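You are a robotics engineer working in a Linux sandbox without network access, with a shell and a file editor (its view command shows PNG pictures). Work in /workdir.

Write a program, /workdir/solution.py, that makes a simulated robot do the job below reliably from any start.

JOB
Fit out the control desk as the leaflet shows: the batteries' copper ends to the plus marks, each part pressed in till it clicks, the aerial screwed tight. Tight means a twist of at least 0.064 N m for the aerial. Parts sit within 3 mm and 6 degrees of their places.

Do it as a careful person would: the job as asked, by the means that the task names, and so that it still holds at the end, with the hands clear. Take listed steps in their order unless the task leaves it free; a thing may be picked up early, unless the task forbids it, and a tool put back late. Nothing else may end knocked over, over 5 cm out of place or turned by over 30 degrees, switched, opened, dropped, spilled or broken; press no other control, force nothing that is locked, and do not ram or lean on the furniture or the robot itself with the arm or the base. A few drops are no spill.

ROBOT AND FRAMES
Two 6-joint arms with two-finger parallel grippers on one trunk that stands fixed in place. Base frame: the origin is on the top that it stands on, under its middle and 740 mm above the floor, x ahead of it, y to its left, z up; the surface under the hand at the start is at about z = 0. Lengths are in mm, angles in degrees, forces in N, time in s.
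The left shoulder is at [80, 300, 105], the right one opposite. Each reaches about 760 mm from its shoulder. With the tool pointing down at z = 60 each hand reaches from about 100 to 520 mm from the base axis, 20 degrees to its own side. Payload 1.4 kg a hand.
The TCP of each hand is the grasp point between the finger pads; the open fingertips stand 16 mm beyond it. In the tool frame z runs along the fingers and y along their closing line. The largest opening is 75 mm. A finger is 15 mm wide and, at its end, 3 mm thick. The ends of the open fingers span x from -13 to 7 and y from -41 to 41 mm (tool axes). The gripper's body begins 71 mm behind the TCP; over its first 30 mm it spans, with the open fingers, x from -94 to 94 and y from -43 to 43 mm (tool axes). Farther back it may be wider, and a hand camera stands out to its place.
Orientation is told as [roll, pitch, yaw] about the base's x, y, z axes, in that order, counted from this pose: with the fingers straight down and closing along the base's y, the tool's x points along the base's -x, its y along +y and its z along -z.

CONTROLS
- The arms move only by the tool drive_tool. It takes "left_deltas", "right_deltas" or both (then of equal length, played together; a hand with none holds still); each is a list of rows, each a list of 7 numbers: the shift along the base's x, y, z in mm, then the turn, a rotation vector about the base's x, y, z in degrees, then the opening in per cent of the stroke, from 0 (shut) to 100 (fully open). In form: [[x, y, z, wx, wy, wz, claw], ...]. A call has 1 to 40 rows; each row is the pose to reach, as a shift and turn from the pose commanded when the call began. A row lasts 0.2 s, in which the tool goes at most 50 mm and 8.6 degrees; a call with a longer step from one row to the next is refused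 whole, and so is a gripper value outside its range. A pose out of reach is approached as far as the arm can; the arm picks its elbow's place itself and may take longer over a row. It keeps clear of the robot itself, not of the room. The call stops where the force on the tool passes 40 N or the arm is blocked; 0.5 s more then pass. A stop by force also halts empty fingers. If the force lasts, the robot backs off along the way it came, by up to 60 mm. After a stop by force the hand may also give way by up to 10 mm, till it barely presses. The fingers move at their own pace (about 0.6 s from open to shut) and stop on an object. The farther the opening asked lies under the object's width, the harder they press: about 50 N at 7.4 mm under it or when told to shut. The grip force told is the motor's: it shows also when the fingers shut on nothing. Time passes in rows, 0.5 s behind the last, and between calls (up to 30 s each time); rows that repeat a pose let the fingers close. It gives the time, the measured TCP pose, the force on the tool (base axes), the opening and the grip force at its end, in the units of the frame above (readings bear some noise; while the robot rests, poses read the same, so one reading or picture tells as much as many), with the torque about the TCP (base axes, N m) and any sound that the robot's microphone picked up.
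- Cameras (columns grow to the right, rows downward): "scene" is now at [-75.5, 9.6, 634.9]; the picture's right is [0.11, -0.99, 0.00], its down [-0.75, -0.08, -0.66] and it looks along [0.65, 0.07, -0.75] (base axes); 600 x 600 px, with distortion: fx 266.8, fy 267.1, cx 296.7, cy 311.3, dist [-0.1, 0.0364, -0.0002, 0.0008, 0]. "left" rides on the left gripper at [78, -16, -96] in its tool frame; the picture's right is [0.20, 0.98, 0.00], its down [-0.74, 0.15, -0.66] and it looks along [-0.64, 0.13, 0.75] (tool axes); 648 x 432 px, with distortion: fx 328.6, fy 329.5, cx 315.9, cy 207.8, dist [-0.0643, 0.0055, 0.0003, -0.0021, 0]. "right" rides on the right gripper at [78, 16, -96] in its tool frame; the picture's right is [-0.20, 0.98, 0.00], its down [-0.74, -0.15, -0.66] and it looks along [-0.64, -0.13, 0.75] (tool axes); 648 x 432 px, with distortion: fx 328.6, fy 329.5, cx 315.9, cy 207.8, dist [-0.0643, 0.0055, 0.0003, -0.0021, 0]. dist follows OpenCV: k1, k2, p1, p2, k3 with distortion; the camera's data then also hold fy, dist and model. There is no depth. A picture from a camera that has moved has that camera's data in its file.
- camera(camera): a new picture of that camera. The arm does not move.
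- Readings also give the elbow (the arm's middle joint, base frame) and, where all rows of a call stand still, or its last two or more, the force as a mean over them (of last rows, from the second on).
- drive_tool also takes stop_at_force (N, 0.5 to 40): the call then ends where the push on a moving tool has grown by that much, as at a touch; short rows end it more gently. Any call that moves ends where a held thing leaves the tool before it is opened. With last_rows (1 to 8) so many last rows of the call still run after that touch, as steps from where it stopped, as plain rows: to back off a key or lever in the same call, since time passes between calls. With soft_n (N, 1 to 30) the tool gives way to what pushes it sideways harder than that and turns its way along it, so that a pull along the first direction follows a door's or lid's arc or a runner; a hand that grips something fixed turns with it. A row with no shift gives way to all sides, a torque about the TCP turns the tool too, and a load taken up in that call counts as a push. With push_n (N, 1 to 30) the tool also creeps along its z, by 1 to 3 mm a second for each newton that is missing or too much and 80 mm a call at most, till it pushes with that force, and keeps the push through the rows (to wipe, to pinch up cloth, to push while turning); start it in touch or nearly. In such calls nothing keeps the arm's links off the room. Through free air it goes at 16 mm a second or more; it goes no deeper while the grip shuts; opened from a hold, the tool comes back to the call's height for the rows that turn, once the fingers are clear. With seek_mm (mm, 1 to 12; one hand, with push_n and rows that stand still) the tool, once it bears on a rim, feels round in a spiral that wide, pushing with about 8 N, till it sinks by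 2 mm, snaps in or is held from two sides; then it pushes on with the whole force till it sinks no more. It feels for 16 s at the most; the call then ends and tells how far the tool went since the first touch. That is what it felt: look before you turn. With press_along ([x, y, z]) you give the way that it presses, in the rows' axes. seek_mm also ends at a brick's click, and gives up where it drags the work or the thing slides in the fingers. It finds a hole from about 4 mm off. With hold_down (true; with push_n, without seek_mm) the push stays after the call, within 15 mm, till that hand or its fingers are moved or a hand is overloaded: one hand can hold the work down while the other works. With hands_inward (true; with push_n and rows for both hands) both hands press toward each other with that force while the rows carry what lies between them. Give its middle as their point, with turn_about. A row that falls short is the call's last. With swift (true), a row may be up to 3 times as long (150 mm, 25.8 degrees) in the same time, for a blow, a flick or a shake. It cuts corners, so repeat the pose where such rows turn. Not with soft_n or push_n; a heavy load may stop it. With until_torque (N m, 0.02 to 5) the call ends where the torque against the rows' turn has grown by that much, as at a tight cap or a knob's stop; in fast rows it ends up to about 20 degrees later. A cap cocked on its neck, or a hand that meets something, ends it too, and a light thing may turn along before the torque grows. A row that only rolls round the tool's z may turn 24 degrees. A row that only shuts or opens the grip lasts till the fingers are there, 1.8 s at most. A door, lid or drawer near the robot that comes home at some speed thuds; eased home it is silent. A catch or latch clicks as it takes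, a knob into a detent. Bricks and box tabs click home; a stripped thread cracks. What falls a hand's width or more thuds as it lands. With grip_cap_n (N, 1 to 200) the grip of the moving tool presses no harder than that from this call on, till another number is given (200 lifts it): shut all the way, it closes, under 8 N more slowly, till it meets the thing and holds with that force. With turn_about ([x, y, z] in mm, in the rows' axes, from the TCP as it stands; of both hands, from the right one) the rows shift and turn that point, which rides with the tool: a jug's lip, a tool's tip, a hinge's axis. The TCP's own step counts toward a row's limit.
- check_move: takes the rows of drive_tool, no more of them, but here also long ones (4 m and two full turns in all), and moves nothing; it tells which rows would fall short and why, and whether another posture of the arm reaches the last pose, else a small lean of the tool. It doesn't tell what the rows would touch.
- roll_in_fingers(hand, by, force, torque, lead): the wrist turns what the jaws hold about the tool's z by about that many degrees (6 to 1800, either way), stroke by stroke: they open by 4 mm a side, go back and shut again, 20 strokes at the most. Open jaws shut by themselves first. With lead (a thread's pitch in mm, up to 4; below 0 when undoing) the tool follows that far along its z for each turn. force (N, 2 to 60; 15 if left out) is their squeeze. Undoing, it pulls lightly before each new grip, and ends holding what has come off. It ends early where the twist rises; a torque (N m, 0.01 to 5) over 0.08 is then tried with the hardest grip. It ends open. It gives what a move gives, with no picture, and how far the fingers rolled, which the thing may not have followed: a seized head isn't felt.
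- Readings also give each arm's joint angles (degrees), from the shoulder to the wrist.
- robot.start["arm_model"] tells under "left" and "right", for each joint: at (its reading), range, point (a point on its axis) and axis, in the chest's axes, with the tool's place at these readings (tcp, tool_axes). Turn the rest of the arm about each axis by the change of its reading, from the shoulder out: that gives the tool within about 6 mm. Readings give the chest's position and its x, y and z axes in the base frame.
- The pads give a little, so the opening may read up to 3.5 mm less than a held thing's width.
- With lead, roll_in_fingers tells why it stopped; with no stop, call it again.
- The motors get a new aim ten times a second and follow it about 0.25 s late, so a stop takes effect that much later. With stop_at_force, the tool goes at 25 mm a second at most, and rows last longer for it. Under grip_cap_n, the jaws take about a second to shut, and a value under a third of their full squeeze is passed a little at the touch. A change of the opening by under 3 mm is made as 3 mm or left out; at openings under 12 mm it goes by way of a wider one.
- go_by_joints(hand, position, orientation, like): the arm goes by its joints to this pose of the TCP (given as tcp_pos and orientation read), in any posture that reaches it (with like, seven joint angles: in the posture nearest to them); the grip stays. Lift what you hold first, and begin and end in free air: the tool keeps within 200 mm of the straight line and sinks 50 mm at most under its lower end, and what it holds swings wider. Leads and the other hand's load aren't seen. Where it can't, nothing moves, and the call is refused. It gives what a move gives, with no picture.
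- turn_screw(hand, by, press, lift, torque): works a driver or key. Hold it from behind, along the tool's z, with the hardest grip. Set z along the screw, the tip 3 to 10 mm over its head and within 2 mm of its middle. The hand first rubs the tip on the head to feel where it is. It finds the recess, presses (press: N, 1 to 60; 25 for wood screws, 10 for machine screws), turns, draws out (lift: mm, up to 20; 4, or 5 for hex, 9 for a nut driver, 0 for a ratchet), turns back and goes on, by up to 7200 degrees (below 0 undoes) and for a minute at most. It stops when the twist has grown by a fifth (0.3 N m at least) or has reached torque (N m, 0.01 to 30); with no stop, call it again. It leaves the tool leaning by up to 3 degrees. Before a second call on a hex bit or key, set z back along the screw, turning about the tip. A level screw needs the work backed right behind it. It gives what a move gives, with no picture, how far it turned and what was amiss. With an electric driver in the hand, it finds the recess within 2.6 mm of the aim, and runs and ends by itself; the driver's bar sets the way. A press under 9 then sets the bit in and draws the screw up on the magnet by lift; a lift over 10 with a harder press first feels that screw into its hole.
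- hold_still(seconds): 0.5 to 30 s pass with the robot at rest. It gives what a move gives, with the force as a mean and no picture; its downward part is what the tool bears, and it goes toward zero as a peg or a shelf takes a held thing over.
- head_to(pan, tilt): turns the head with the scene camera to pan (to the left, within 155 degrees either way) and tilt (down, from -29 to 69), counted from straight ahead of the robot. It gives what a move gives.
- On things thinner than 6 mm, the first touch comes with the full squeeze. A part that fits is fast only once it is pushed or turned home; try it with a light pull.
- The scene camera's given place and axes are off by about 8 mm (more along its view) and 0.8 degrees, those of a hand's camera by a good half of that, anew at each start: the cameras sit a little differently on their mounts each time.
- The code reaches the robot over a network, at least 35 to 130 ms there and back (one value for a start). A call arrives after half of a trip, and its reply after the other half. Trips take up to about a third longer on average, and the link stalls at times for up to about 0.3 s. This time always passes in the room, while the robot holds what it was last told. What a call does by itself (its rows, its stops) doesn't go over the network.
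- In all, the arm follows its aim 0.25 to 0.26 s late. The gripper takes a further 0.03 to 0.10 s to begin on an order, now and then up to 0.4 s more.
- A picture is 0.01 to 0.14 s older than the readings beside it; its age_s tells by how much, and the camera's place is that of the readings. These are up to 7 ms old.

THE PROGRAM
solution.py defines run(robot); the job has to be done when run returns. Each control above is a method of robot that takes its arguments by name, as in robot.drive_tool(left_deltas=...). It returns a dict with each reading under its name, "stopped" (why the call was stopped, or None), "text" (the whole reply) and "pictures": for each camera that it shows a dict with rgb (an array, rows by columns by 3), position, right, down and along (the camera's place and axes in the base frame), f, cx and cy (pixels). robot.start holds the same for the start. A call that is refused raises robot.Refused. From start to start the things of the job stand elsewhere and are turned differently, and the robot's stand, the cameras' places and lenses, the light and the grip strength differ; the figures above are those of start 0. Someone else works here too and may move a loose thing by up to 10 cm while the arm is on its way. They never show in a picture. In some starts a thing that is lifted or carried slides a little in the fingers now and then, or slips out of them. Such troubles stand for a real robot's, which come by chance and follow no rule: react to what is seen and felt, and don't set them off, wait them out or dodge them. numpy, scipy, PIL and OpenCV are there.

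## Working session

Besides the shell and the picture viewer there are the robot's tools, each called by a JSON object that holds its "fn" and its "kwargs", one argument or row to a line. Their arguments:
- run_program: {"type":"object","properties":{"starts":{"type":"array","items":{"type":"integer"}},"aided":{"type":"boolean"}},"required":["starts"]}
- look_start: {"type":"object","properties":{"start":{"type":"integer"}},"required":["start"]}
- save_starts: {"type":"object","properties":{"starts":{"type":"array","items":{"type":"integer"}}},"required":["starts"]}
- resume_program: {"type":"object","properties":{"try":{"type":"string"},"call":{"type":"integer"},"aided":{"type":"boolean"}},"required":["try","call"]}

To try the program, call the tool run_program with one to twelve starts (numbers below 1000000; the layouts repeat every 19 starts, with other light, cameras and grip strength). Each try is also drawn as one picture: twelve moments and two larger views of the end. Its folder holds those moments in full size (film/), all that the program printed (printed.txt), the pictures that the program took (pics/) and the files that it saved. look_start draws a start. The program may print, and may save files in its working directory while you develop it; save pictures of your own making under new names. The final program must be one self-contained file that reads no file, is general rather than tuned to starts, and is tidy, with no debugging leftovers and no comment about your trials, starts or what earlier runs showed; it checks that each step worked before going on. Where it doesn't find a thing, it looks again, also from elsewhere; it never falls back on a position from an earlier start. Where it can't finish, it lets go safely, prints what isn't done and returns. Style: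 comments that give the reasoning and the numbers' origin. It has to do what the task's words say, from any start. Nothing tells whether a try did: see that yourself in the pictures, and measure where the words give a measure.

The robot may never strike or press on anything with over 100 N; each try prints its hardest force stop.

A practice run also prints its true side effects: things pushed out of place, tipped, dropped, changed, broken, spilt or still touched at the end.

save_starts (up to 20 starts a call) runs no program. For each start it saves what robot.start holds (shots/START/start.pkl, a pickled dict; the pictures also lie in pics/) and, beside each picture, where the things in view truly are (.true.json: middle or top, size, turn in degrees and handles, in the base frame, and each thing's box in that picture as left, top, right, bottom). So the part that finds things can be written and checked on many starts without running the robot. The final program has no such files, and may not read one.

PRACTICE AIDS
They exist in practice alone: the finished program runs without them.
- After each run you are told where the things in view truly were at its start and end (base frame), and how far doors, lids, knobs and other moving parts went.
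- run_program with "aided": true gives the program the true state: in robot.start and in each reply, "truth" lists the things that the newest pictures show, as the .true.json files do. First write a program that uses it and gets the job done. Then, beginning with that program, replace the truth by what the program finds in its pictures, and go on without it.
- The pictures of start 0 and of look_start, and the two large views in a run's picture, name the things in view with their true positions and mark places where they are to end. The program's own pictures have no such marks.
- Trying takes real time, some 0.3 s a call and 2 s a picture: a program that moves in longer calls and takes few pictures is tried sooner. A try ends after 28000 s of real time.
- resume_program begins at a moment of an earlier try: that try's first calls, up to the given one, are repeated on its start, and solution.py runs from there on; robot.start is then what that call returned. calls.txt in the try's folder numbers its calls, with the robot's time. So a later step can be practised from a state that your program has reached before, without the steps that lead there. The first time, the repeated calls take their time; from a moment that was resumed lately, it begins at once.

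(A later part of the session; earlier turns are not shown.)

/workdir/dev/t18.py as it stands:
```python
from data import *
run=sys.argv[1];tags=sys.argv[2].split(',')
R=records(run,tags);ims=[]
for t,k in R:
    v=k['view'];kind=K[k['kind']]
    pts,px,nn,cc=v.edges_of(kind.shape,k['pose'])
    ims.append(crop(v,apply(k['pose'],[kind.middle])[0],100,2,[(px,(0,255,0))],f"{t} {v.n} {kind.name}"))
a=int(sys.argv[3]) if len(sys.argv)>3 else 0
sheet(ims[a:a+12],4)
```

```bash
cd /workdir && cat > dev/lg.sh <<'E'
#!/bin/bash
# lg.sh RUN [from-regex] : compact log
sed -n "/${2:-PLAN}/,\$p" /workdir/runs/$1/dev.txt | sed 's/ !! stops so far: [0-9]*$//' | grep -v "^  #.* pic \|ease miss\|^   aim\|^   desk" | awk '!/^  #/ || /!!/' | cut -c1-${W:-170} | uniq
E
chmod +x dev/lg.sh; dev/lg.sh 013_start0 | head -90
```

```text
PLAN battery [244.  244.9  16. ] left 0 5.45 False
   hover battery [244.5 251.3  16.1] moved [6.4 0.9] cost 3.51 score 0.83 rise -0.32
SETBACK the fingers missed the battery
    found battery [290.9 248.5  15.7] up [-0.  0.  1.] 0.98 ['battery']
    found battery [246.8 317.7  17.1] up [0. 0. 1.] 0.99 []
PLAN battery [246.8 317.7  15.9] left 0 5.87 False
   hover battery [245.5 315.8  16. ] moved [2.4 0.4] cost 3.81 score 0.99 rise 0.39
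   load [ 0.9 -0.4 -0.4 -0.1  0.8 -0.8] share 1.0 38.0 w 12.8
   load [-0.2  0.   0.2  0.  -0.4  0. ] share 0.77 28.34 w 12.8
   load [ 0.2 -0.2 -0.2 -0.1  0.1 -0.5] share 0.77 28.52 w 12.8
   load [ 0.8 -0.2 -0.6 -0.  -0.9 -0.2] share 0.62 24.06 w 12.8
   touch [ 0.8  0.1  7.1 -0.9  0.2 -0.2] of 10 chance 0.7
  #58 drive l 4r [-10.2   2.9 -17.4   0.4   2.8   0.1   0. ] t 115.0 [322.7  91.7  44.2] [   2.7   -3.  -103.9] [-1.5  0.6 12. ] 12.8 !! heard: snap
   seated [-0.4 -0.3 -2.6 -0.6 -0.1 -1. ] 0.8 0.93
PLAN battery [290.9 248.5  15.8] left 0 8.3 False
   hover battery [290.5 247.6  15.8] moved [1.  0.7] cost 11.26 score 0.98 rise 0.45
   load [-0.3 -0.5 -0.4 -0.1  0.6 -0.5] share 0.95 35.19 w 12.8
   load [-0.1  0.1  0.2  0.   0.1 -0.1] share 0.81 28.37 w 12.8
   load [ 6.6 -1.4 -4.7 -0.1 -6.6  0.4] share 0.66 27.08 w 12.8
   load [ 1.7 -0.4 -1.5  0.  -2.  -0.3] share 0.55 23.12 w 12.8
   touch [-0.7  2.8 20.3 -1.5  0.6  0.7] of 10 chance 0.0
   load [ 2.  -0.4 -0.7  0.1 -3.  -0.8] share 0.55 22.5 w 12.8
   load [ 1.1 -0.   0.5 -0.  -0.5  0.2] share 0.63 27.04 w 12.8
   touch [-0.3  3.7 24.2  0.6  0.8 -0.1] of 10 chance 0.0
   load [ 3.3 -1.6 -8.2 -0.  -1.5 -0.4] share 0.74 30.31 w 12.8
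   load [ 2.  -0.   2.8 -0.4 -6.6  0.8] share 0.63 28.42 w 12.8
   touch [-0.4  3.2 31.1 -6.1  2.4 -0.6] of 10 chance 0.0
   load [ 1.8 -3.5  7.3  0.5  2.8 -1. ] share 0.4 27.71 w 12.8
   load [ 0.6  0.5 11.8 -0.4  1.1  1.4] share 0.35 26.6 w 12.8
   touch [-3.1 -0.5 16.7 -0.6  3.1  0.2] of 10 chance 0.0
   load [ 1.4  0.1 -0.2 -0.1  1.4  0.3] share 0.39 31.43 w 12.8
   load [ 0.8  0.8 -0.7  0.1  1.  -0. ] share 0.37 28.66 w 12.8
   touch [ 0.4  3.8 16.8  0.8 -0.7 -0.1] of 10 chance 0.0
   load [-0.2 -0.6  0.2 -0.  -0.9 -0.1] share 0.39 31.52 w 12.8
   load [-0.8  1.8 -0.5  0.   0.5  0.1] share 0.39 29.23 w 12.8
   touch [-0.1  1.7 17.3  0.6  0.2 -0. ] of 10 chance 0.0
   load [ 0.2  0.5  0.   0.  -0.2  0. ] share 0.42 30.89 w 12.8
   load [ 0.9  1.2 -0.1 -0.   0.2  0.3] share 0.34 25.55 w 12.8
SETBACK the battery isn't seen in the fingers
   load [-0.9  3.5  0.8  0.4 -1.4 -1.6] share 0.27 18.07 w 12.8
   down [ 0.9 -0.4  7.9 -0.2 -0.  -0. ]
    doubt battery [125.9  84.2   6.9] 0.07 0.1
    found battery [130.3  61.9   8.8] up [0. 0. 1.] 0.92 []
PLAN battery [130.3  61.9   6.9] left 0 14.07 False
   hover battery [131.6  60.8   7.1] moved [1.6 0.4] cost 2.86 score 0.92 rise 2.68
   load [ 0.5 -0.4 -0.3 -0.1  0.6 -0.6] share 1.0 39.0 w 12.8
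   load [-1.1  0.4  1.8  0.1 -2.2  0.4] share 0.95 37.16 w 12.8
   load [ 0.  -0.2 -0.1  0.  -0.7  0.9] share 0.9 36.03 w 12.8
   load [-1.2  0.2  1.1  0.   0.2 -0.7] share 0.81 30.7 w 12.8
   touch [-1.  -1.3  1.8  0.3  0.5  0.7] of 10 chance 1.0
  #183 drive l 4r [-13.1   6.3 -17.5   1.1   3.7   0.3   0. ] t 234.8 [304.6  34.7  45. ] [  10.3   -1.5 -101.3] [ 1.2  0.3 13.2] 12.8 !! heard: snap
   seated [ 0.  -0.2 -2.   0.4 -0.1  2.1] 0.71 0.93
PLAN battery [188.1 291.6  15.9] left 0 19.58 False
  #190 check l 10r [-102.4  251.6  -18.8   -4.5    8.3   48.3   29.1] t None !! every row is in reach
   hover battery [187.6 293.2  15.8] moved [1.7 0.1] cost 17.14 score 0.67 rise 0.99
   load [ 0.1 -0.4 -0.7 -0.   1.2 -0.7] share 1.0 35.0 w 12.8
   load [-0.2 -0.   0.3  0.  -0.5  0.5] share 0.83 30.03 w 12.8
   load [ 0.4 -0.2 -0.5 -0.1  0.6 -0.8] share 0.82 27.97 w 12.8
   load [ 3.6 -0.8 -4.3 -0.1  3.3 -2.1] share 0.85 23.77 w 12.8
   touch [ 0.6  3.5 11.   3.3 -1.   2. ] of 10 chance 0.01
   load [-0.4 -0.3 -0.7  0.1  1.8  0.8] share 0.77 25.55 w 12.8
   load [  2.9  -0.6  -3.1  -0.1 -28.9   0.4] share 0.66 23.05 w 12.8
   touch [  0.4   3.5  16.2 -28.5   7.6  -0.4] of 10 chance 0.0
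   load [ 3.  -1.   3.7  0.1 -0.1 -0.6] share 0.59 24.26 w 12.8
   load [-0.2  0.4 -0.6 -0.2  0.4  0.5] share 0.54 20.09 w 12.8
   touch [-1.  -1.3 19.5 -0.1  1.   0.1] of 10 chance 0.0
   load [-0.6 -1.3 -1.8  0.2 -1.8 -0.6] share 0.43 16.42 w 12.8
   load [ 0.3 -0.2 -0.8  0.  -1.3 -0.1] share 0.56 21.91 w 12.8
   touch [-0.7  0.9 22.6 -1.4  0.2  0.3] of 10 chance 0.0
   load [ 2.1 -1.6 11.4  0.1  3.3 -0.3] share 0.42 26.31 w 12.8
   load [ 2.1  1.2  0.4 -0.2  1.4  0.5] share 0.4 24.66 w 12.8
   touch [ 1.5  5.8 12.4  1.7  0.4 -0.1] of 10 chance 0.0
   load [-1.  -0.6 -0.7  0.   0.4  0.1] share 0.41 26.93 w 12.8
   load [-0.1  0.1 -0.   0.1  0.4 -0.3] share 0.4 25.46 w 12.8
   touch [-0.5 -1.7 11.7 -0.3 -0.2 -0. ] of 10 chance 0.0
   load [ 0.5  0.9 -0.4  0.1  0.2 -0.1] share 0.41 25.95 w 12.8
   load [ 0.7 -0.4  0.2 -0.   0.1  0. ] share 0.36 22.35 w 12.8
   touch [ 0.1  1.2 11.8 -0.5 -0.2  0.1] of 10 chance 0.0
SETBACK the battery doesn't go in
SETBACK there is nowhere to set the battery down
```

```bash
cd /workdir/dev && python3 t18.py 013_start0 lineup,hover 0; sed -n '/PLAN battery \[244/,/SETBACK/p' ../runs/013_start0/dev.txt | cut -c1-200;  sed -n '/PLAN battery \[290.9/,/touch/p' ../runs/013_start0/dev.txt | cut -c1-200
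```

```text
PLAN battery [244.  244.9  16. ] left 0 5.45 False
  #19 drive r 8r [  2.6 -42.2 248.1 -12.6 -56.  -22.8 100. ] t 63.9 [ 282.2 -402.9  408.1] [ -0.7 -59.2 -24. ] [-2.6 -0.1 -6.6] 74.9
  #20 drive l 13r [ -25.8 -162.7 -334.1  -55.3   30.5   58.3   29.3] t 67.3 [256.6 241.9  75.9] [-3.5  0.  91.4] [0.8 1.6 2.1] 21.8
  #21 pic 9 left
   hover battery [244.5 251.3  16.1] moved [6.4 0.9] cost 3.51 score 0.83 rise -0.32
  #22 drive l 1r [ 0.5  6.6 -0.3  0.4 -0.  -0.9 29.3] t 68.5 [256.1 248.4  75.1] [-3.4 -0.3 90.6] [ 0.1 -1.1 -0.1] 21.8
  #23 drive l 2r [  0.2   0.3 -21.    0.   -0.    0.   29.3] t 69.5 [257.2 248.2  54.7] [-3.5 -0.3 90.6] [ 0.1 -0.3  1.7] 21.8
  #24 drive l 2r [ 0.5  0.2 -7.9  0.   0.   0.  29.3] t 70.5 [258.1 247.6  47.2] [-3.4 -0.3 90.6] [-0.5  0.1 -0.3] 21.8
  #25 drive l 2r [ 0.2  0.8 -8.2  0.   0.   0.  29.3] t 71.5 [259.  248.4  39.3] [-3.5 -0.3 90.6] [-0.7 -1.2  2.2] 21.8
  #26 drive l 2r [-0.1  0.4 -8.2  0.   0.1  0.  29.3] t 72.5 [258.3 249.5  31. ] [-3.4 -0.3 90.6] [ 1.2 -0.5  1.5] 21.8
    ease miss [ 0.4 -0.6 -0.1  0.1  0.   0. ]
  #27 drive l 1r [0. 0. 0. 0. 0. 0. 0.] t 73.5 [258.2 249.9  31. ] [-3.4 -0.3 90.6] [-0.7 -1.1 -0.2] 0.0
  #28 drive l 1r [-0.9  0.1  0.4 -0.1 -0.2 -0.   0. ] t 74.3 [257.8 249.3  31.2] [-3.4 -0.3 90.5] [ 1.1  0.7 -0.7] 0.0
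  #29 drive l 1r [ 0.   0.   0.   0.   0.   0.  29.3] t 75.3 [257.8 249.6  30.9] [-3.4 -0.3 90.5] [1.  0.2 1. ] 22.1
  #30 drive l 6r [-0.5 -0.6 45.1 -0.   0.  -0.  29.3] t 77.1 [256.8 248.7  74.5] [-3.2 -0.3 90.5] [ 1.   0.6 -2.6] 22.1
SETBACK the fingers missed the battery
PLAN battery [290.9 248.5  15.8] left 0 8.3 False
  #65 drive l 5r [-23.4 149.9  -7.3   0.6  -0.3  14.3  29.3] t 123.6 [298.1 241.5  73.7] [  2.7  -1.5 -89.7] [ 3.8 -2.6  0.8] 21.8
  #66 pic 18 left
   hover battery [290.5 247.6  15.8] moved [1.  0.7] cost 11.26 score 0.98 rise 0.45
  #67 drive l 1r [-0.4 -1.   0.4 -0.  -0.   0.7 29.3] t 124.8 [297.8 241.5  73.7] [  2.7  -1.5 -89.3] [ 1.4  0.5 -0.1] 21.8
  #68 drive l 2r [  0.2  -0.1 -21.    0.   -0.    0.   29.3] t 125.8 [300.3 240.9  56.3] [  3.5  -1.8 -89.3] [ 1.4 -0.9  1.2] 21.8
  #69 drive l 2r [ 0.3 -0.1 -8.8  0.1  0.1  0.1 29.3] t 126.8 [300.6 241.6  47.8] [  3.1  -1.6 -89. ] [-0.6 -0.4 -0.3] 21.8
  #70 drive l 2r [ 0.3 -0.6 -9.1 -0.  -0.  -0.  29.3] t 127.8 [301.2 240.5  38.5] [  3.1  -1.6 -88.9] [ 0.4 -0.3  0.2] 21.8
  #71 drive l 2r [ 0.1  0.1 -8.7  0.   0.1 -0.  29.3] t 128.8 [301.  240.5  29.7] [  3.2  -1.6 -88.9] [ 0.9 -0.7  0.7] 21.8
    ease miss [ 0.2  0.2  0.1 -0.   0.1 -0.1]
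  #72 drive l 1r [0. 0. 0. 0. 0. 0. 0.] t 129.8 [300.8 240.5  29.1] [  2.9  -1.5 -89. ] [1.  1.3 0.4] 12.8
  #73 drive l 6r [-1.2  0.4 36.9  0.1 -0.  -0.1  0. ] t 131.6 [299.1 241.5  61.4] [  2.5  -1.4 -88.9] [ 0.5  0.4 -0.2] 12.8
  #74 pic 19 left
   load [-0.3 -0.5 -0.4 -0.1  0.6 -0.5] share 0.95 35.19 w 12.8
  #75 drive l 7r [  11.4 -204.2   17.1   -1.3    0.6  -13.6    0. ] t 134.4 [312.3  37.3  82.7] [   2.7   -3.1 -102.6] [-0.9  2.  -0.3] 12.8
  #76 pic 20 left
   desk [-2.   0.3  0.4  0.1 -0.2 -0.2] 0.94 193.65
   load [-0.1  0.1  0.2  0.   0.1 -0.1] share 0.81 28.37 w 12.8
   aim [-0. -0. -0.]
  #77 drive l 2r [-1.2 -0.3 -8.4  0.2  0.  -0.1  0. ] t 135.6 [310.9  37.4  76.5] [   2.4   -2.9 -102.5] [-0.7  1.7 -0.9] 12.8
  #78 drive l 2r [-1.1 -0.5 -9.9  0.1 -0.2 -0.2  0. ] t 136.6 [309.7  36.9  66.5] [   2.2   -2.8 -102.8] [-0.1  1.4  0.5] 12.8
    ease miss [ 0.1 -0.1 -0.6 -0.1 -0.4  0. ]
  #79 pic 21 left
   desk [-1.8 -0.4  0.4 -0.  -0.3 -0.2] 0.93 175.36
   load [ 6.6 -1.4 -4.7 -0.1 -6.6  0.4] share 0.66 27.08 w 12.8
  #80 drive l 1r [-0.3 -2.8 -5.   2.  -0.6  0.2  0. ] t 137.8 [309.   33.6  58.6] [   2.2   -0.7 -103. ] [ 0.7 -0.3 -0.5] 12.8
  #81 drive l 1r [ 0.1 -2.5 -3.   2.  -0.7  0.5  0. ] t 138.7 [308.3  32.4  58.9] [   2.8    1.6 -102.3] [-3.1  5.  -1.4] 12.8
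  #82 drive l 2r [ 0.4 -3.7 -6.7  1.9 -0.4  0.2  0. ] t 139.7 [308.7  30.3  59. ] [   3.     3.2 -101.7] [-2.6  3.1  3.3] 12.8
    ease miss [ 0.2 -1.9 -7.5  0.4  0.3 -0.4]
  #83 drive l 2r [ 0.  0. -5.  0.  0.  0.  0.] t 140.7 [308.9  30.3  59. ] [   3.3    3.6 -101.7] [ 0.8 -0.8  7.4] 12.8
  #84 drive l 4r [-3.6 -1.9  6.5 -0.4  1.4  0.1  0. ] t 142.1 [307.4  29.   58.8] [   2.3    3.8 -101.8] [-1.1  1.8  2.4] 12.8
  #85 pic 22 left
   desk [-2.5 -1.1  0.2 -0.2 -0.2 -0.2] 0.95 163.9
   load [ 1.7 -0.4 -1.5  0.  -2.  -0.3] share 0.55 23.12 w 12.8
   touch [-0.7  2.8 20.3 -1.5  0.6  0.7] of 10 chance 0.0
```

View /workdir/v/a.png

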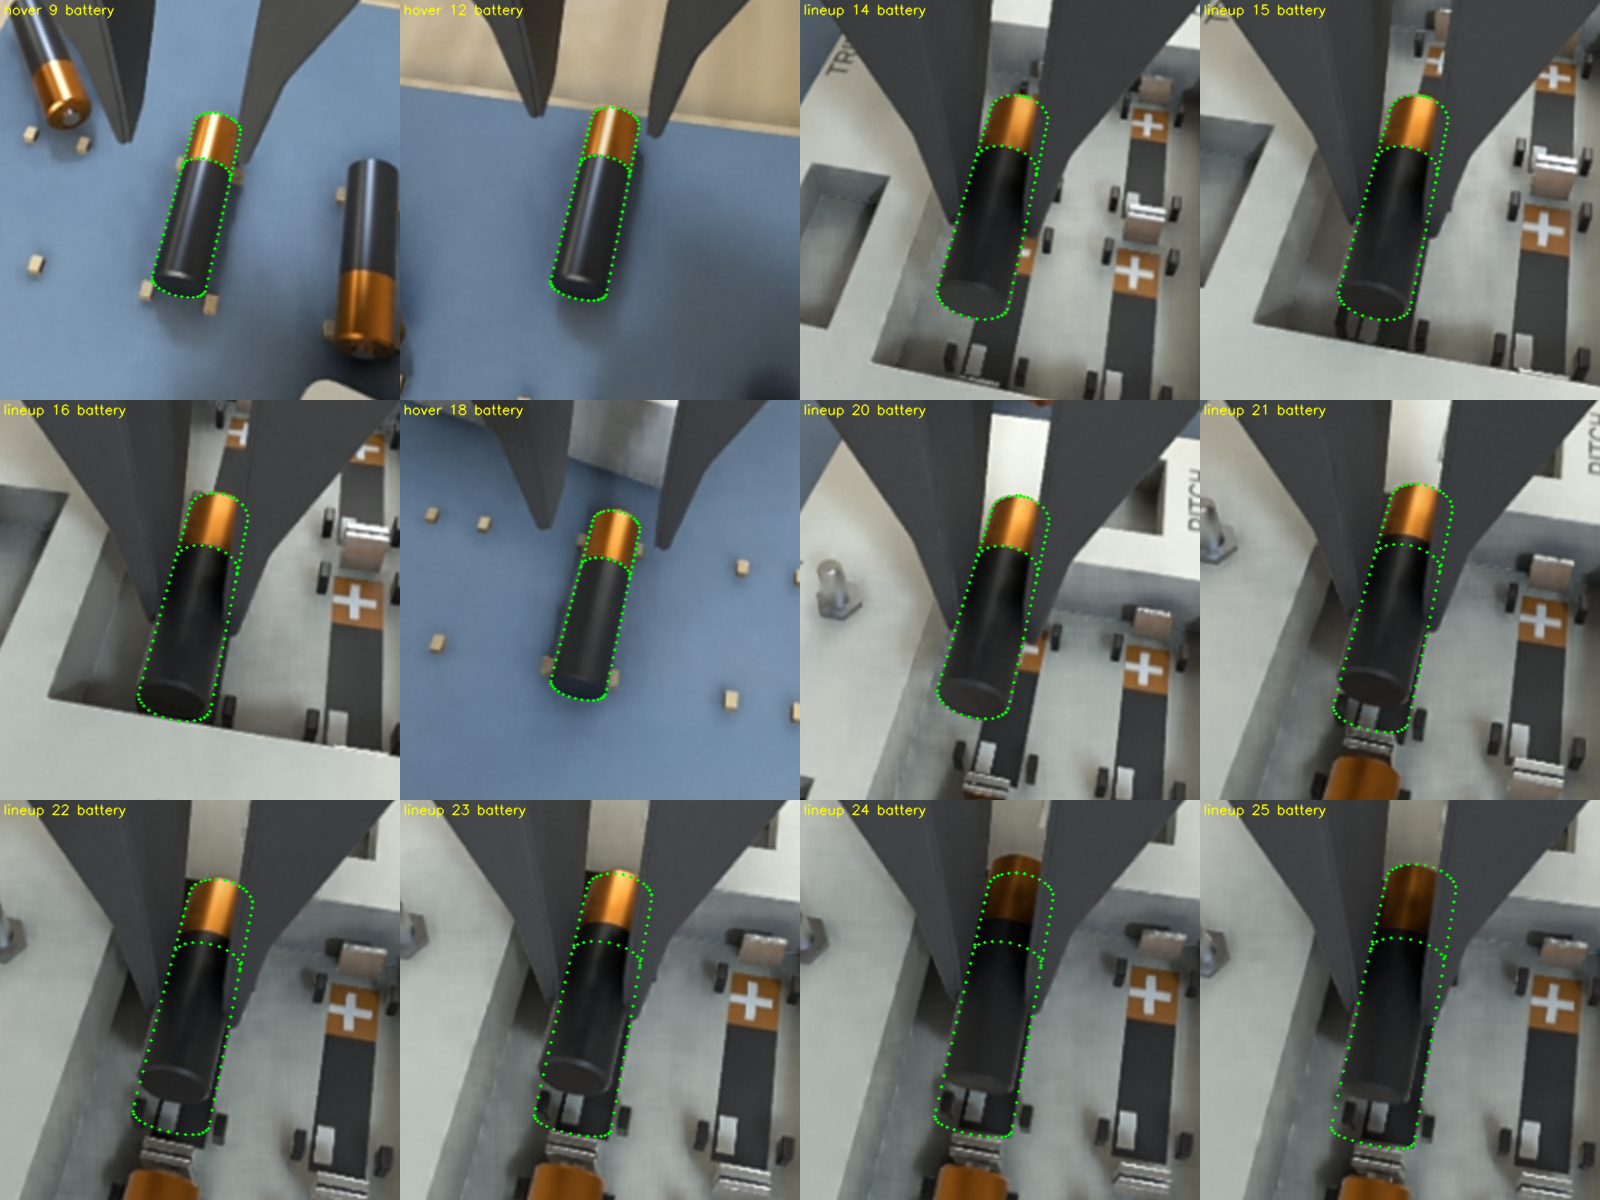

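```bash
cd /workdir && dev/lg.sh 013_start4 | grep -v "^   load \[.\{2,34\}\] share \(1.0\|0.[6-9]\)" | head -90
```

```text
PLAN battery [272.7 149.2  15.9] left 0 14.91 False
   hover battery [270.  150.6  15.9] moved [4.5 8. ] cost 25.36 score 0.93 rise -1.17
   touch [-0.7 -0.2  3.1 -1.   0.3  0.8] of 10 chance 1.0
  #43 drive l 4r [ -4.6   0.8 -15.9   0.5   1.7   0.    0. ] t 103.2 [316.2  -8.2  47.4] [  0.6  -1.4 -97.1] [ 0.9 -0.1  5.8] 12.9 !! heard: snap
   seated [-0.3 -0.2 -2.  -1.2  0.3  0.5] 0.79 0.89
PLAN battery [339.5 145.4  16. ] left 0 43.28 False
   hover battery [340.6 146.2  16. ] moved [1.4 0.3] cost 28.32 score 0.84 rise -0.62
   touch [ 0.8 -1.8  4.5 -2.   0.4  0. ] of 10 chance 0.98
  #72 drive l 4r [ -9.8   5.4 -22.9   1.4   3.1   0.3   0. ] t 134.0 [303.4 -63.3  47.4] [  8.3  -2.1 -96.7] [ 1.3 -2.1 14.2] 12.9 !! heard: snap
   seated [-0.1 -0.3 -2.3 -0.6  0.1  1. ] 0.84 0.91
PLAN battery [ 99.9 150.8   6.9] left 1 32.6 False
   hover battery [ 97.3 148.2   7.1] moved [3.7 1. ] cost 7.38 score 0.91 rise 0.02
   touch [-0.3  5.9 11.1  1.  -0.1  0.2] of 10 chance 0.0
   touch [-1.2  0.7  4.4 -0.3  0.6  0.5] of 10 chance 1.0
  #111 drive l 4r [ -2.6  -6.1 -17.4  -1.3   1.3   0.2   0. ] t 175.6 [281.2  -6.8  46. ] [  0.8   7.9 -98.1] [-2.   4.2  5.1] 12.9 !! heard: snap
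   seated [-0.2 -0.8 -2.8 -1.2  0.3 -0.3] 0.86 0.93
PLAN battery [270.8 308.9   6.9] left 12 76.64 True
   hover battery [266.9 308.6   7. ] moved [3.9 0.3] cost 10.06 score 0.98 rise -0.15
   down [ 0.1 -0.   1.2 -0.1 -0.2 -0.1]
    found battery [226.3 195.8  15.4] up [ 0. -0.  1.] 0.97 ['battery']
PLAN battery [226.3 195.8  15.9] left 0 17.17 False
   hover battery [228.3 193.8  15.9] moved [2.9 0.1] cost 4.73 score 0.97 rise -0.93
   touch [ 0.1 -1.7 11.3  0.  -0.5  0.9] of 10 chance 0.0
   touch [-0.3  1.7  4.9 -1.4  0.1 -0.8] of 10 chance 1.0
  #170 drive l 4r [ -3.8   1.5 -16.2   0.8   1.5   0.    0. ] t 240.3 [272.6 -57.9  49.6] [  0.5  -3.  -98.6] [ 0.4 -1.2  6.6] 12.9 !! heard: snap
   seated [-0.  -0.1 -1.6 -1.   0.2 -0.6] 0.83 0.93
PLAN battery cover [ 380.  -383.9   22.7] right 2 3.78 False
   hover battery cover [ 378.  -384.1   22.6] moved [2.3 1.2] cost 1.55 score 0.89 rise -5.91
   touch [-0.1  0.8  1.5 -0.   0.7  0.1] of 6.2 chance 0.98
  #201 drive r 4r [ -8.9 -11.  -15.   -2.9   2.3   0.    0. ] t 280.6 [294.5 -19.6  71. ] [ -0.2 -14.7  78.8] [-0.1  1.9 14.3] 12.9 !! heard: snap
   seated [ 0.2  0.3 -0.1 -0.   0.7  0.2] 0.8 0.47
PLAN radio module [ 242.  -273.7   22.2] right 20 159.22 True
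   hover radio module [ 243.5 -273.    22. ] moved [1.6 1.1] cost 0.23 score 0.97 rise -0.71
   down [-0.6 -0.4  0.1 -0.2  0.2 -0.1]
    found radio module [ 192.9 -210.    22.6] up [ 0.  1. -0.] 0.92 ['radio module']
PLAN radio module [ 192.9 -210.    22.3] left 8 133.5 True
   hover radio module [ 196.5 -213.5   22.2] moved [4.9 0.7] cost 28.25 score 0.92 rise 4.65
   down [-1.2 -1.  13.5 -0.5 -0.1  0. ]
    doubt aerial [338.4 216.7  54.9] 0.06 0.22
    found radio module [221.  193.3  28.7] up [ 0. -0.  1.] 0.77 ['radio module']
    found aerial [343.6 210.1  58.2] up [-0.  0.  1.] 0.97 ['aerial']
PLAN radio module [221.  193.3  26.4] left 1 13.84 False
    doubt aerial [343.6 210.1  54.9] 0.37 0.52
    found aerial [341.  219.1  55.7] up [ 0. -0.  1.] 0.82 ['aerial']
   hover radio module [218.6 196.8  26.2] moved [4.5 1. ] cost 3.6 score 0.77 rise -3.08
   touch [-1.  -0.3 10.3 -0.1 -0.7 -0.1] of 14 chance 0.83
  #271 drive l 4r [-14.5  13.7 -14.1   3.2   3.6  -0.    0. ] t 373.0 [353.3 -11.8  65.6] [ -1.9 -20.4  -7. ] [ 3.7 -3.1 23.6] 42.3 !! heard: snap
   seated [-0.1  0.   0.3  0.3 -0.2  0.1] 0.95 0.69
PLAN trim knob [ 293.8 -313.3   18.6] right 0 3.01 False
   hover trim knob [ 293.4 -312.8   18.6] moved [0.8 0.7] cost 0.2 score 0.64 rise -1.41
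   touch [ 0.6 -0.2  8.5  0.4 -0.4 -0.1] of 11.5 chance 0.77
  #301 drive r 4r [ -5.5  -7.9 -22.1  -2.4   1.4   0.1   0. ] t 410.1 [351.6 -66.1  71.4] [  2.9  -5.6 -12. ] [ 1.3  1.4 12.9] 24.9 !! heard: snap
   seated [ 0.2  0.1 -0.3 -0.9 -0.3 -0.1] 0.94 0.98
PLAN arming plug [ 197.3 -310.5   27.1] right 0 2.2 False
   hover arming plug [ 197.1 -310.    27.1] moved [0.5 1.2] cost 1.76 score 0.64 rise 1.73
   load [15.4  2.1 -5.   0.4 38.2 -0.2] share 0.48 28.02 w 16.5
   load [-14.6  -1.9   4.8  -0.2 -39.6   0.1] share 0.94 27.19 w 16.5
   load [11.3  0.6 -1.2 -4.6 34.2  1.5] share 0.48 25.01 w 16.5
   load [-0.3  0.   0.4 -0.4  0.6  0.3] share 0.43 15.31 w 16.5
   touch [-2.2 -2.2 10.  -0.2  1.1  0.3] of 13 chance 0.36
  #332 drive r 4r [-30.9 -19.7 -12.3  -4.    6.6  -0.1   0. ] t 451.0 [ 319.1 -132.7   77. ] [ -3.8 -35.5  35.9] [-0.5 -0.3  2.1] 16.5 !! right hand out of reach, approac
  #333 drive r 4r [13.6  7.7  0.  -0.3 -1.5 -0.1  0. ] t 452.4 [ 322.3 -129.3   74.2] [ -4.1 -34.2  36.2] [-1.8 -2.6  4. ] 16.5 !! stops so far: 1, the hardest at 41 N
  #334 drive r 4r [-10.5  -4.4   6.2  -0.7   2.4   0.2   0. ] t 453.9 [ 316.1 -131.3   74.4] [ -3.5 -32.3  35.9] [ 0.2 -1.6 -0.2] 16.5 !! stops so far: 1, the hardest at 
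  #335 drive r 3r [ 8.6  4.6 13.5  0.8 -2.3 -0.2  0. ] t 455.1 [ 316.1 -130.    81.3] [ -3.4 -32.   35.8] [-0.9  0.1 -0.8] 16.5 !! stops so far: 1, the hardest at 41 N
  #336 drive r 5r [14.5  7.  18.1  1.4 -4.2 -0.2  0. ] t 456.8 [ 329.6 -123.3   98.3] [ -4.8 -36.   36.3] [-0.4 -0.5 -1.2] 16.5 !! stops so far: 1, the hardest at 41 N
   load [ 2.8  1.7 -3.  -2.5 -4.9  1.8] share 0.29 16.23 w 16.5
SETBACK the arming plug isn't seen in the fingers
SETBACK there is nowhere to set the arming plug down
```

```bash
cd /workdir && dev/lg.sh 013_start7 | grep -v "^   load \[.\{2,34\}\] share \(1.0\|0.[6-9]\)" | head -120
```

```text
PLAN battery [313.3 162.1  16. ] left 5 5.2 False
    doubt battery [313.3 162.1  16. ] 0.0 0.03
    found battery [250.5 243.7  15.5] up [ 0. -0.  1.] 0.96 ['battery']
SETBACK the battery isn't as it was last seen
    found battery [252.5 197.4  13.7] up [-0.  0.  1.] 0.42 []
    found battery [249.6 198.8  13.9] up [ 0. -0.  1.] 0.92 ['battery']
PLAN battery [250.5 243.7  15.8] left 5 6.28 False
   hover battery [251.6 244.9  15.9] moved [1.7 0.2] cost 3.95 score 0.96 rise -3.53
   touch [-0.5 -0.5 11.8  0.1 -0.6 -0.2] of 10 chance 0.0
   touch [ 2.1  3.3  7.7 -0.8  1.5 -2.6] of 10 chance 0.99
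  #61 drive l 4r [-10.2   6.5 -17.8   1.3   2.9   0.2   0. ] t 122.6 [296.6   7.   40.4] [   0.5   -3.5 -147.9] [ 0.9 -2.7 13.5] 13.0 !! heard: snap
   seated [ 0.  -0.  -0.7 -0.6  1.1  0.3] 0.55 0.63
PLAN battery [199.1 329.3  15.8] left 5 7.97 False
    doubt battery [199.1 329.3  15.8] 0.3 0.55
    found battery [398.6 236.6  10.2] up [-0. -0.  1.] 0.99 ['battery']
    found battery [194.  326.7  12.3] up [0. 0. 1.] 0.91 ['battery']
   hover battery [194.  326.7  16. ] moved [5.7 0.7] cost 3.49 score 0.91 rise -3.66
   touch [-0.6 -0.4 11.3 -0.1 -0.  -0.2] of 10 chance 0.0
   touch [ 0.9  1.5  5.7 -1.1  2.   0.5] of 10 chance 1.0
  #100 drive l 4r [ -9.9   4.9 -18.6   1.1   2.9   0.1   0. ] t 162.0 [346.2  33.8  43.2] [   0.2   -2.9 -147.8] [ 1.6 -3.6  8.6] 12.8 !! heard: snap
   seated [-0.   0.1 -1.1 -0.1  0.1  0.5] 0.71 0.62
PLAN battery [251.5 204.5  15.9] left 5 11.18 False
   hover battery [250.5 201.3  16.1] moved [3.3 0.7] cost 2.7 score 0.92 rise -2.88
   load [ 0.   0.3  0.2 -0.   0.1 -0.2] share 0.55 22.58 w 12.8
   touch [ 1.7  2.3  3.3  0.7 -0.1 -0.1] of 10 chance 0.99
  #131 drive l 4r [ -5.3   7.2 -14.    1.8   1.3  -0.1   0. ] t 200.0 [312.7 -21.7  39.2] [  -1.1  -14.8 -146.6] [-0.7 -1.2 22.2] 13.0 !! heard: snap
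   seated [-0.1  0.  -0.  -1.1  1.8  0.9] 0.6 0.52
PLAN battery [398.6 236.6  15.9] left 0 17.62 False
   hover battery [399.7 236.8  15.8] moved [1.2 0.7] cost 4.51 score 0.99 rise -0.88
   touch [ 0.7  0.6  3.3  0.1 -0.4  0.9] of 10 chance 1.0
  #159 drive l 4r [ -1.9   8.  -20.8   2.7   0.6  -0.1   0. ] t 231.9 [361.6  -4.7  43.5] [ 0.   0.4 33.2] [ 0.8 -0.4  6.2] 13.0 !! heard: snap
   seated [-0.   0.2 -1.9  0.2 -0.3  0.7] 0.76 0.91
PLAN battery cover [ 422.8 -272.6   23. ] right 2 5.02 False
   hover battery cover [ 420.1 -270.2   22.9] moved [3.7 0.9] cost 1.93 score 0.78 rise -1.77
   touch [ 0.9  0.5  0.9 -0.9 -0.5 -0.1] of 6.2 chance 0.99
  #189 drive r 4r [-10.6 -13.1 -16.5  -3.5   2.8   0.1   0. ] t 266.4 [320.3   8.9  70.3] [  2.1 -15.9  27.4] [ 2.7  3.6 14.6] 13.0 !! heard: snap
   seated [ 0.3  0.4 -0.2 -0.3  0.  -0.1] 0.82 0.76
PLAN radio module [ 239.2 -220.8   22. ] right 29 101.29 True
   hover radio module [ 239.2 -222.2   22.1] moved [1.3 0.8] cost 4.48 score 0.71 rise 0.93
   down [ 1.  -1.3  1.6  0.3 -0.2 -0.2]
    found radio module [224.2 155.6  24.3] up [-0.  1.  0.] 0.81 ['radio module']
PLAN radio module [224.2 155.6  22.3] left 16 27.91 False
   hover radio module [222.  151.1  22.2] moved [5.  0.5] cost 6.06 score 0.81 rise -2.22
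   touch [-18.6  17.8  15.3   7.    2.4  -1.8] of 14 chance 0.0
SETBACK the desk isn't where it was
   down [ 0.2 -0.6 17.8 -1.1 -1.   0.2]
    found radio module [298.2 194.2  23.8] up [-0.  1. -0.] 0.49 ['radio module']
PLAN radio module [298.2 194.2  22.3] left 20 101.49 True
    found radio module [296.6 190.5  19.4] up [-0.  1. -0.] 0.87 ['radio module']
   hover radio module [296.6 190.5  22. ] moved [4.1 0.7] cost 0.97 score 0.87 rise -2.68
   down [ 0.2 -0.7 -1.8  0.  -0.3  0.2]
    found radio module [219.  157.   20.7] up [ 0.  1. -0.] 0.82 ['radio module']
PLAN radio module [219.  157.   22.2] left 15 49.99 False
  #278 drive l 2r [ -4.1  -6.1  -5.    6.9  -3.5 -13.1  68.3] t 389.2 [178.3 169.3  64.9] [  12.6   38.7 -152.3] [0.4 0.1 0.6] 52.4 !! left hand out of reach, approached 
SETBACK the arm fell short of a pose
PLAN radio module [219.  157.   22.2] left 16 53.27 False
  #279 drive l 3r [  3.2  -5.8   0.4   6.6   5.9 -16.4  68.3] t 390.3 [178.6 169.5  64.3] [  12.2   38.8 -153. ] [-0.1 -2.4 -0.6] 52.4 !! left hand out of reach, approach
SETBACK the arm fell short of a pose
PLAN trim knob [ 203.3 -130.7   18.6] left 2 8.67 False
    doubt arming plug [ 247.8 -128.8   18. ] 0.25 0.34
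   hover trim knob [ 205.5 -131.    18.6] moved [2.2 0.7] cost 6.51 score 0.62 rise 2.68
   touch [-0.   1.4  9.9 -1.8 -1.7  0.2] of 11.5 chance 0.22
   touch [ 0.7 -0.4  0.8 -0.2  0.1 -0.1] of 11.5 chance 1.0
  #322 drive l 4r [ -8.6   8.2 -10.8   2.1   2.1  -0.1   0. ] t 442.2 [325.2  72.1  67. ] [ -1.5 -13.5 -42.6] [ 2.  -0.4 20.1] 24.7 !! heard: snap
   seated [ 0.1 -0.1 -0.5 -0.4 -0.1 -0. ] 0.88 0.98
    found arming plug [ 249.5 -128.9   17.5] up [ 0.  1. -0.] 0.7 ['arming plug']
PLAN arming plug [ 249.5 -128.9   17.9] right 14 121.42 True
   hover arming plug [ 248.3 -126.    18. ] moved [3.3 1.2] cost 24.44 score 0.7 rise 2.43
   down [ 1.7  0.3  4.3  0.2 -0.2  0.1]
    found arming plug [114.7  99.2  12.4] up [ 0.  1. -0.] 0.62 ['arming plug']
PLAN arming plug [114.7  99.2   8.9] left 7 16.09 False
    doubt arming plug [114.7  99.2   8.9] 0.11 0.29
    found arming plug [120.7  95.3   7.2] up [-0.  1. -0.] 0.56 ['arming plug']
   hover arming plug [120.7  95.3   8.9] moved [7.1 0.5] cost 7.74 score 0.56 rise -1.71
   touch [ 9.7  4.6  6.8 -3.2 -0.8 -8.6] of 13 chance 0.0
   touch [  8.    4.7   6.9  -3.1  -0.4 -15. ] of 13 chance 0.0
   touch [14.3 -0.4  8.  -4.9 -1.2 -9.5] of 13 chance 0.0
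   touch [-11.3  31.7  12.2  -4.7  -0.7  -6.6] of 13 chance 0.0
   touch [12.   1.5  8.5 -5.  -0.9 -9.4] of 13 chance 0.0
   touch [-10.1  28.2  11.7  -5.3  -0.9  -7.1] of 13 chance 0.0
   touch [ 1.5 12.3 10.6 -3.2 -1.5 -5.4] of 13 chance 0.0
SETBACK the arming plug doesn't go in
   down [ 1.7 -2.6 -2.5 -0.8 -0.7 -0. ]
    found arming plug [118.4  81.9   6.9] up [-0.  1. -0.] 0.54 ['arming plug']
SETBACK no clear way for the left arm
PLAN joystick module [411.2 170.1  24.8] left 14 181.86 True
SETBACK no clear way for the left arm
PLAN joystick module [411.2 170.1  24.8] left 14 206.86 True
SETBACK no clear way for the left arm
PLAN joystick module [411.2 170.1  24.8] left 14 231.86 True
SETBACK no clear way for the left arm
PLAN joystick module [411.2 170.1  24.8] left 11 239.55 True
SETBACK no clear way for the left arm
PLAN joystick module [411.2 170.1  24.8] left 10 246.66 True
   hover joystick module [412.9 170.8  24.6] moved [1.8 0.6] cost 4.95 score 0.88 rise -2.93
   down [-0.1  0.5 -6.4  0.4 -0.2 -0.1]
    doubt joystick module [309.9 172.5  24.7] 0.42 0.78
    found joystick module [316.3 170.3  20.2] up [-0.  1. -0.] 0.72 ['joystick module']
PLAN joystick module [316.3 170.3  24.6] left 8 139.14 True
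   hover joystick module [311.2 172.4  24.6] moved [5.6 2. ] cost 6.29 score 0.72 rise -1.66
   load [ 1.9 -0.  10.5  0.6 18.9 -0.1] share 0.59 49.48 w 30.2
   load [-0.5  0.7  0.7 -0.8  0.5 -1. ] share 0.59 49.55 w 30.2
   down [ 0.8  0.7 -2.  -0.1 -0.4 -0. ]
    doubt joystick module [381.6 216.9  37.1] 0.35 0.46
    found joystick module [375.6 212.2  33.5] up [-0.  0.  1.] 0.84 ['joystick module']
PLAN joystick module [375.6 212.2  37.2] left 0 27.47 False
   hover joystick module [374.7 211.9  37.1] moved [0.9 1.4] cost 0.57 score 0.84 rise -3.06
   touch [ 0.9  0.9 10.4  1.1 -1.3 -0.5] of 14 chance 0.74
  #521 drive l 4r [-14.1   5.4 -22.4   1.2   4.    0.3   0. ] t 698.2 [404.2  46.5  61.3] [   0.7   -1.  -148.2] [ 3.2 -2.1 13.8] 30.2 !! heard: snap
   seated [ 0.4  0.4  0.2  0.4 -0.9 -0.1] 0.91 0.92
```

```bash
cd /workdir && cat > dev/seg.sh <<'E'
#!/bin/bash
# seg.sh RUN pattern before after
grep -F -m1 -B${3:-8} -A${4:-2} -- "$2" /workdir/runs/$1/dev.txt | sed 's/ !! stops so far.*$//' | grep -v " pic " | cut -c1-${W:-200}; echo
E
chmod +x dev/seg.sh; dev/seg.sh 013_start4 "down [-1.2 -1.  13.5" 8 1; dev/seg.sh 013_start7 "down [ 0.2 -0.6 17.8" 32 1; dev/seg.sh 013_start7 "touch [ 9.7  4.6" 22 0; dev/seg.sh 013_start4 "touch [-0.3  5.9" 14 0;  dev/seg.sh 013_start7 "down [-0.1  0.5 -6.4" 8 0
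```

```text
  #237 drive l 6r [-0.8  0.9 36.4  0.  -0.2 -0.   0. ] t 329.9 [ 190.5 -204.4   67.5] [ -3.2 -36.5 -55.1] [-0.9  2.8 -3.1] 42.3
   load [-0.7 -0.   0.2  0.   0.5 -0.4] share 0.85 82.09 w 42.3
  #239 drive l 17r [ 28.6 395.2  -0.4  94.3  -1.2 -46.5   0. ] t 334.9 [218.  188.1  75.9] [   6.5   52.5 -112.5] [-1.1 -2.9  1.2] 42.3
   load [-0.3  0.   0.2 -0.1 -0.   0. ] share 0.79 78.28 w 42.3
  #241 drive l 4r [  0.1  -0.3 -26.9   0.    0.1   0.1   0. ] t 336.5 [218.2 188.2  54. ] [   6.4   52.7 -112.6] [-1.9 -0.4  7.2] 42.3
  #242 drive l 1r [ 0.  0. -4.  0.  0.  0.  0.] t 337.4 [218.  188.1  53.9] [   6.5   52.7 -112.6] [-1.7  0.2  8.5] 42.3
   down [-1.2 -1.  13.5 -0.5 -0.1  0. ]
  #243 drive l 1r [-1.3 -0.7  9.6 -0.5 -0.1  0.   0. ] t 338.2 [217.6 187.6  54.3] [   6.6   52.7 -112.7] [ 0.2  1.8 -0.4] 42.3

   load [ 0.   0.1  0.5 -0.3  2.  -0.5] share 0.95 85.4 w 42.3
   aim [ 0. -0. -0.]
  #229 drive l 2r [-0.1 -1.2 -9.6 -0.8 -0.6 -0.3  0. ] t 322.4 [265.7  45.9  93.5] [ -6.4 -52.2 -54. ] [ 3.  -1.8  2.1] 42.3
  #230 drive l 2r [-0.7 -1.1 -8.4 -1.1 -0.7 -0.4  0. ] t 323.4 [264.5  44.6  85.2] [ -6.6 -53.4 -54.5] [ 1.2 -0.7  1.3] 42.3
    ease miss [ 0.2  0.3  0.4 -0.2 -0.1  0.2]
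   desk [-0.6 -1.6 -2.3 -0.2  0.1 -0.1] 0.74 157.4
   load [-0.2  0.2  0.3 -0.4  1.1 -0.2] share 0.91 81.0 w 42.3
  #232 drive l 1r [-0.1  0.5 -2.5 -0.5 -0.2 -0.1  0. ] t 324.4 [263.9  44.8  81. ] [ -6.5 -53.9 -54.5] [-0.8  2.4 -0.4] 42.3
  #233 drive l 1r [ 0.2  0.7 -1.3 -0.5 -0.1 -0.2  0. ] t 325.2 [264.2  44.7  80.5] [ -7.3 -54.4 -54.2] [ 1.7 -1.4  1.8] 42.3
  #234 drive l 1r [-0.1  1.1 -2.7 -0.3 -0.2 -0.   0. ] t 325.9 [264.1  46.3  76.4] [ -7.5 -54.8 -53.9] [ 0.4 -1.5  0.7] 42.3
    ease miss [-0.  -0.3  1.3  0.1 -0.1 -0.1]
  #235 drive l 2r [ 0.  0. -5.  0.  0.  0.  0.] t 326.9 [264.9  45.8  75.1] [ -7.2 -55.5 -54.2] [-0.6 -0.4  0.3] 42.3
  #236 drive l 4r [-16.   18.5 -26.5   5.4   4.8   0.5   0. ] t 328.4 [264.8  46.9  73.1] [ -6.7 -54.9 -54.6] [ 1.7 -1.8  2.7] 42.3
   desk [ 19.3 -25.   -6.4  -0.9  -0.   -2.3] 0.54 92.47
   load [-3.1 -0.9  3.9  3.2  6.7  2.6] share 0.63 71.65 w 42.3
   touch [-18.6  17.8  15.3   7.    2.4  -1.8] of 14 chance 0.0
  #238 drive l 4r [ 16.  -18.5  25.9  -5.4  -4.8  -0.5   0. ] t 330.9 [265.3  46.2  73.9] [ -7.1 -55.3 -54.4] [0.3 0.5 1.5] 42.3
  #239 drive l 2r [ 0.4  0.7  5.5  0.1 -0.1 -0.1  0. ] t 331.8 [264.9  46.6  75.5] [ -7.1 -55.1 -54.3] [ 0.3 -1.2 -0.8] 42.3
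   aim [-0.5  0.8  1. ]
  #240 drive l 2r [ 8.3 -6.6  1.9 -3.3 -1.3  0.9  0. ] t 333.0 [274.2  40.4  80.2] [ -8.5 -58.3 -52.5] [-0.9 -0.4  2.5] 42.3
  #241 drive l 2r [ 7.6 -6.9 -0.1 -3.5 -1.3  1.1  0. ] t 333.9 [280.3  34.1  80.1] [-11.1 -61.9 -49.2] [-0.9 -0.5  0.9] 42.3
    ease miss [ 1.2 -0.7 -0.8  0.1 -0.   0.2]
   desk [ 3.   4.3 -1.2  0.2  0.8 -3.8] 0.44 104.24
SETBACK the desk isn't where it was
  #243 drive l 20r [ 12.5 156.   -7.3  93.3  -2.7 -43.9   0. ] t 339.7 [292.7 188.3  71.9] [   5.1   26.6 -111.9] [-2.4  4.6 -1.6] 42.3
   load [ 3.9  0.6 -4.4 -2.1 -4.5 -1.7] share 0.95 89.57 w 42.3
  #245 drive l 5r [ -1.1  -2.  -35.3   5.2   0.2  -0.3   0. ] t 341.5 [292.8 187.1  48.4] [   4.    31.2 -112.9] [-2.4  2.4  6.9] 42.3
  #246 drive l 1r [ 0.  0. -4.  0.  0.  0.  0.] t 342.3 [292.8 186.2  47.9] [   4.3   31.2 -112.7] [-2.8  4.2 11.7] 42.1
   down [ 0.2 -0.6 17.8 -1.1 -1.   0.2]
  #247 drive l 1r [ 0.1 -0.5 14.  -1.1 -1.   0.2  0. ] t 343.1 [292.3 187.1  49.2] [   4.1   31.3 -112.8] [ 0.1  1.1 -0.9] 42.3

   load [-1.8 -0.2  0.3  0.4 -0.4 -0.8] share 0.83 44.66 w 16.7
  #366 drive l 30r [262.2  -4.4  56.6 -79.9  79.  108.7   0. ] t 515.6 [369.9 105.5 109.2] [ -4.5 -54.6 -56. ] [1.  0.3 2.3] 16.7
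   desk [-1.3 -2.4 -2.8  0.1  0.  -0.2] 0.89 114.68
   load [-0.1  0.4  0.2 -0.1  1.4  0.2] share 0.83 45.53 w 16.7
   aim [ 0. -0.  0.]
  #368 drive l 2r [-0.6 -0.9 -9.3 -0.7  0.1 -0.1  0. ] t 516.9 [370.  104.5 100.9] [ -5.3 -54.8 -55.3] [0.4 0.3 0.1] 16.7
  #369 drive l 2r [-1.  -0.9 -9.9 -0.8 -0.1 -0.2  0. ] t 517.9 [369.2 103.9  90.4] [ -5.6 -55.4 -55.3] [0.4 0.  1.6] 16.7
    ease miss [-0.4 -0.2  0.2 -0.3  0.   0. ]
   desk [-0.7 -1.1 -2.6  0.1  0.  -0.1] 0.85 105.95
   load [ 0.7 -0.1 -0.7  0.1  1.3 -0.1] share 0.75 39.51 w 16.7
  #371 drive l 1r [ 0.   0.4 -2.5 -0.4 -0.2  0.1  0. ] t 518.9 [368.3 104.1  86.4] [ -5.9 -55.8 -55. ] [-3.3  0.  -0.6] 16.7
  #372 drive l 1r [ 0.7  0.5 -1.5 -0.5 -0.4  0.1  0. ] t 519.6 [369.2 105.1  85.2] [ -5.8 -56.7 -55.1] [ 0.2 -0.1  0.6] 16.7
  #373 drive l 1r [ 0.   0.  -2.4 -0.3 -0.1  0.1  0. ] t 520.4 [370.1 104.9  84.4] [ -5.6 -56.9 -55.2] [-0.4 -0.4  0.6] 16.7
    ease miss [-0.8  0.1 -1.6 -0.1  0.1  0.1]
  #374 drive l 2r [ 0.  0. -5.  0.  0.  0.  0.] t 521.4 [370.7 104.5  80.2] [ -5.3 -57.2 -55.5] [-0.3 -0.9  1.4] 16.7
  #375 drive l 4r [-17.6  10.9 -22.4   3.3   5.6   1.2   0. ] t 522.8 [370.2 105.   78.1] [ -5.6 -56.9 -55.1] [-1.1 -1.3  1.4] 16.7
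   desk [  3.4 -14.5  -4.1   3.3   0.7   8.6] 0.6 101.73
   load [-0.3 -0.3  0.3  0.  -0.1 -0. ] share 0.81 30.02 w 16.7
   touch [ 9.7  4.6  6.8 -3.2 -0.8 -8.6] of 13 chance 0.0

  #92 drive l 2r [ 0.6  0.8 -8.8  0.2  0.4 -0.2  0. ] t 158.1 [283.5  -3.8  67.1] [  1.    9.7 -98.1] [-1.2 -0.8  0.1] 12.9
    ease miss [ 0.1  0.7 -0.8 -0.1  0.1  0.3]
   desk [-0.9  0.1  1.1  0.2  0.4 -0.4] 0.97 177.43
   load [ 5.7 -1.3 -6.3  0.2  4.2 -1.4] share 0.73 26.9 w 12.9
  #94 drive l 1r [ 0.2 -1.7 -5.1 -1.5  0.3 -0.4  0. ] t 159.7 [284.3  -5.3  57.9] [  0.6   8.7 -98.5] [ 4.1 -6.8  1.5] 12.9
  #95 drive l 1r [-0.3 -1.9 -2.2 -1.8  0.1 -0.4  0. ] t 160.5 [284.5  -6.1  55.1] [  0.7   7.2 -98.8] [ 3.2 -7.5  0.9] 12.9
  #96 drive l 1r [-0.3 -2.5 -3.8 -1.8  0.2 -0.5  0. ] t 161.4 [283.2  -5.   53.1] [  0.7   6.3 -99.2] [ 1.  -2.5  0.6] 12.9
    ease miss [ 0.8 -4.  -1.3 -1.1  0.1 -0.1]
  #97 drive l 2r [ 0.  0. -5.  0.  0.  0.  0.] t 162.4 [283.4  -5.3  51.3] [  0.8   6.3 -99.1] [ 2.1 -4.2  5.2] 12.9
  #98 drive l 4r [-2.2 -3.3 -7.3 -0.6  1.   0.1  0. ] t 163.8 [282.9  -5.5  50.8] [  0.8   5.8 -99.1] [ 0.6 -0.5  4.9] 12.9
   desk [-1.7 -2.   0.3 -0.2  0.4 -0.3] 0.96 165.34
   load [ 0.1 -0.1 -0.1  0.   0.1 -0.2] share 0.72 18.07 w 12.9
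   touch [-0.3  5.9 11.1  1.  -0.1  0.2] of 10 chance 0.0

   load [ 0.3  0.6 -0.2 -0.6  0.1 -0.5] share 0.71 41.76 w 30.2
  #468 drive l 4r [  0.2  -0.4 -27.2  -0.2  -0.1  -0.8   0. ] t 642.0 [319.5 170.1  43.9] [ -3.8 -37.7 -24. ] [-0.2  0.3  1.1] 30.2
  #469 drive l 1r [ 0.  0. -4.  0.  0.  0.  0.] t 642.8 [318.6 170.7  39.5] [ -3.8 -37.6 -24. ] [0.3 0.5 0.5] 30.2
  #470 drive l 1r [ 0.  0. -4.  0.  0.  0.  0.] t 643.7 [318.7 170.2  35.8] [ -3.8 -37.7 -24.1] [0.  0.9 2.4] 30.2
  #471 drive l 1r [ 0.  0. -4.  0.  0.  0.  0.] t 644.5 [318.9 170.8  31.3] [ -3.8 -37.6 -24. ] [-0.1  1.4  0.8] 30.2
  #472 drive l 1r [ 0.  0. -4.  0.  0.  0.  0.] t 645.3 [319.4 171.2  29. ] [ -3.8 -37.7 -23.9] [-3.4  1.2  2. ] 30.2
  #473 drive l 1r [ 0.  0. -4.  0.  0.  0.  0.] t 646.0 [319.2 170.3  28.9] [ -3.7 -37.9 -24.1] [-0.5  1.7  8.2] 30.2
   down [-0.1  0.5 -6.4  0.4 -0.2 -0.1]
```

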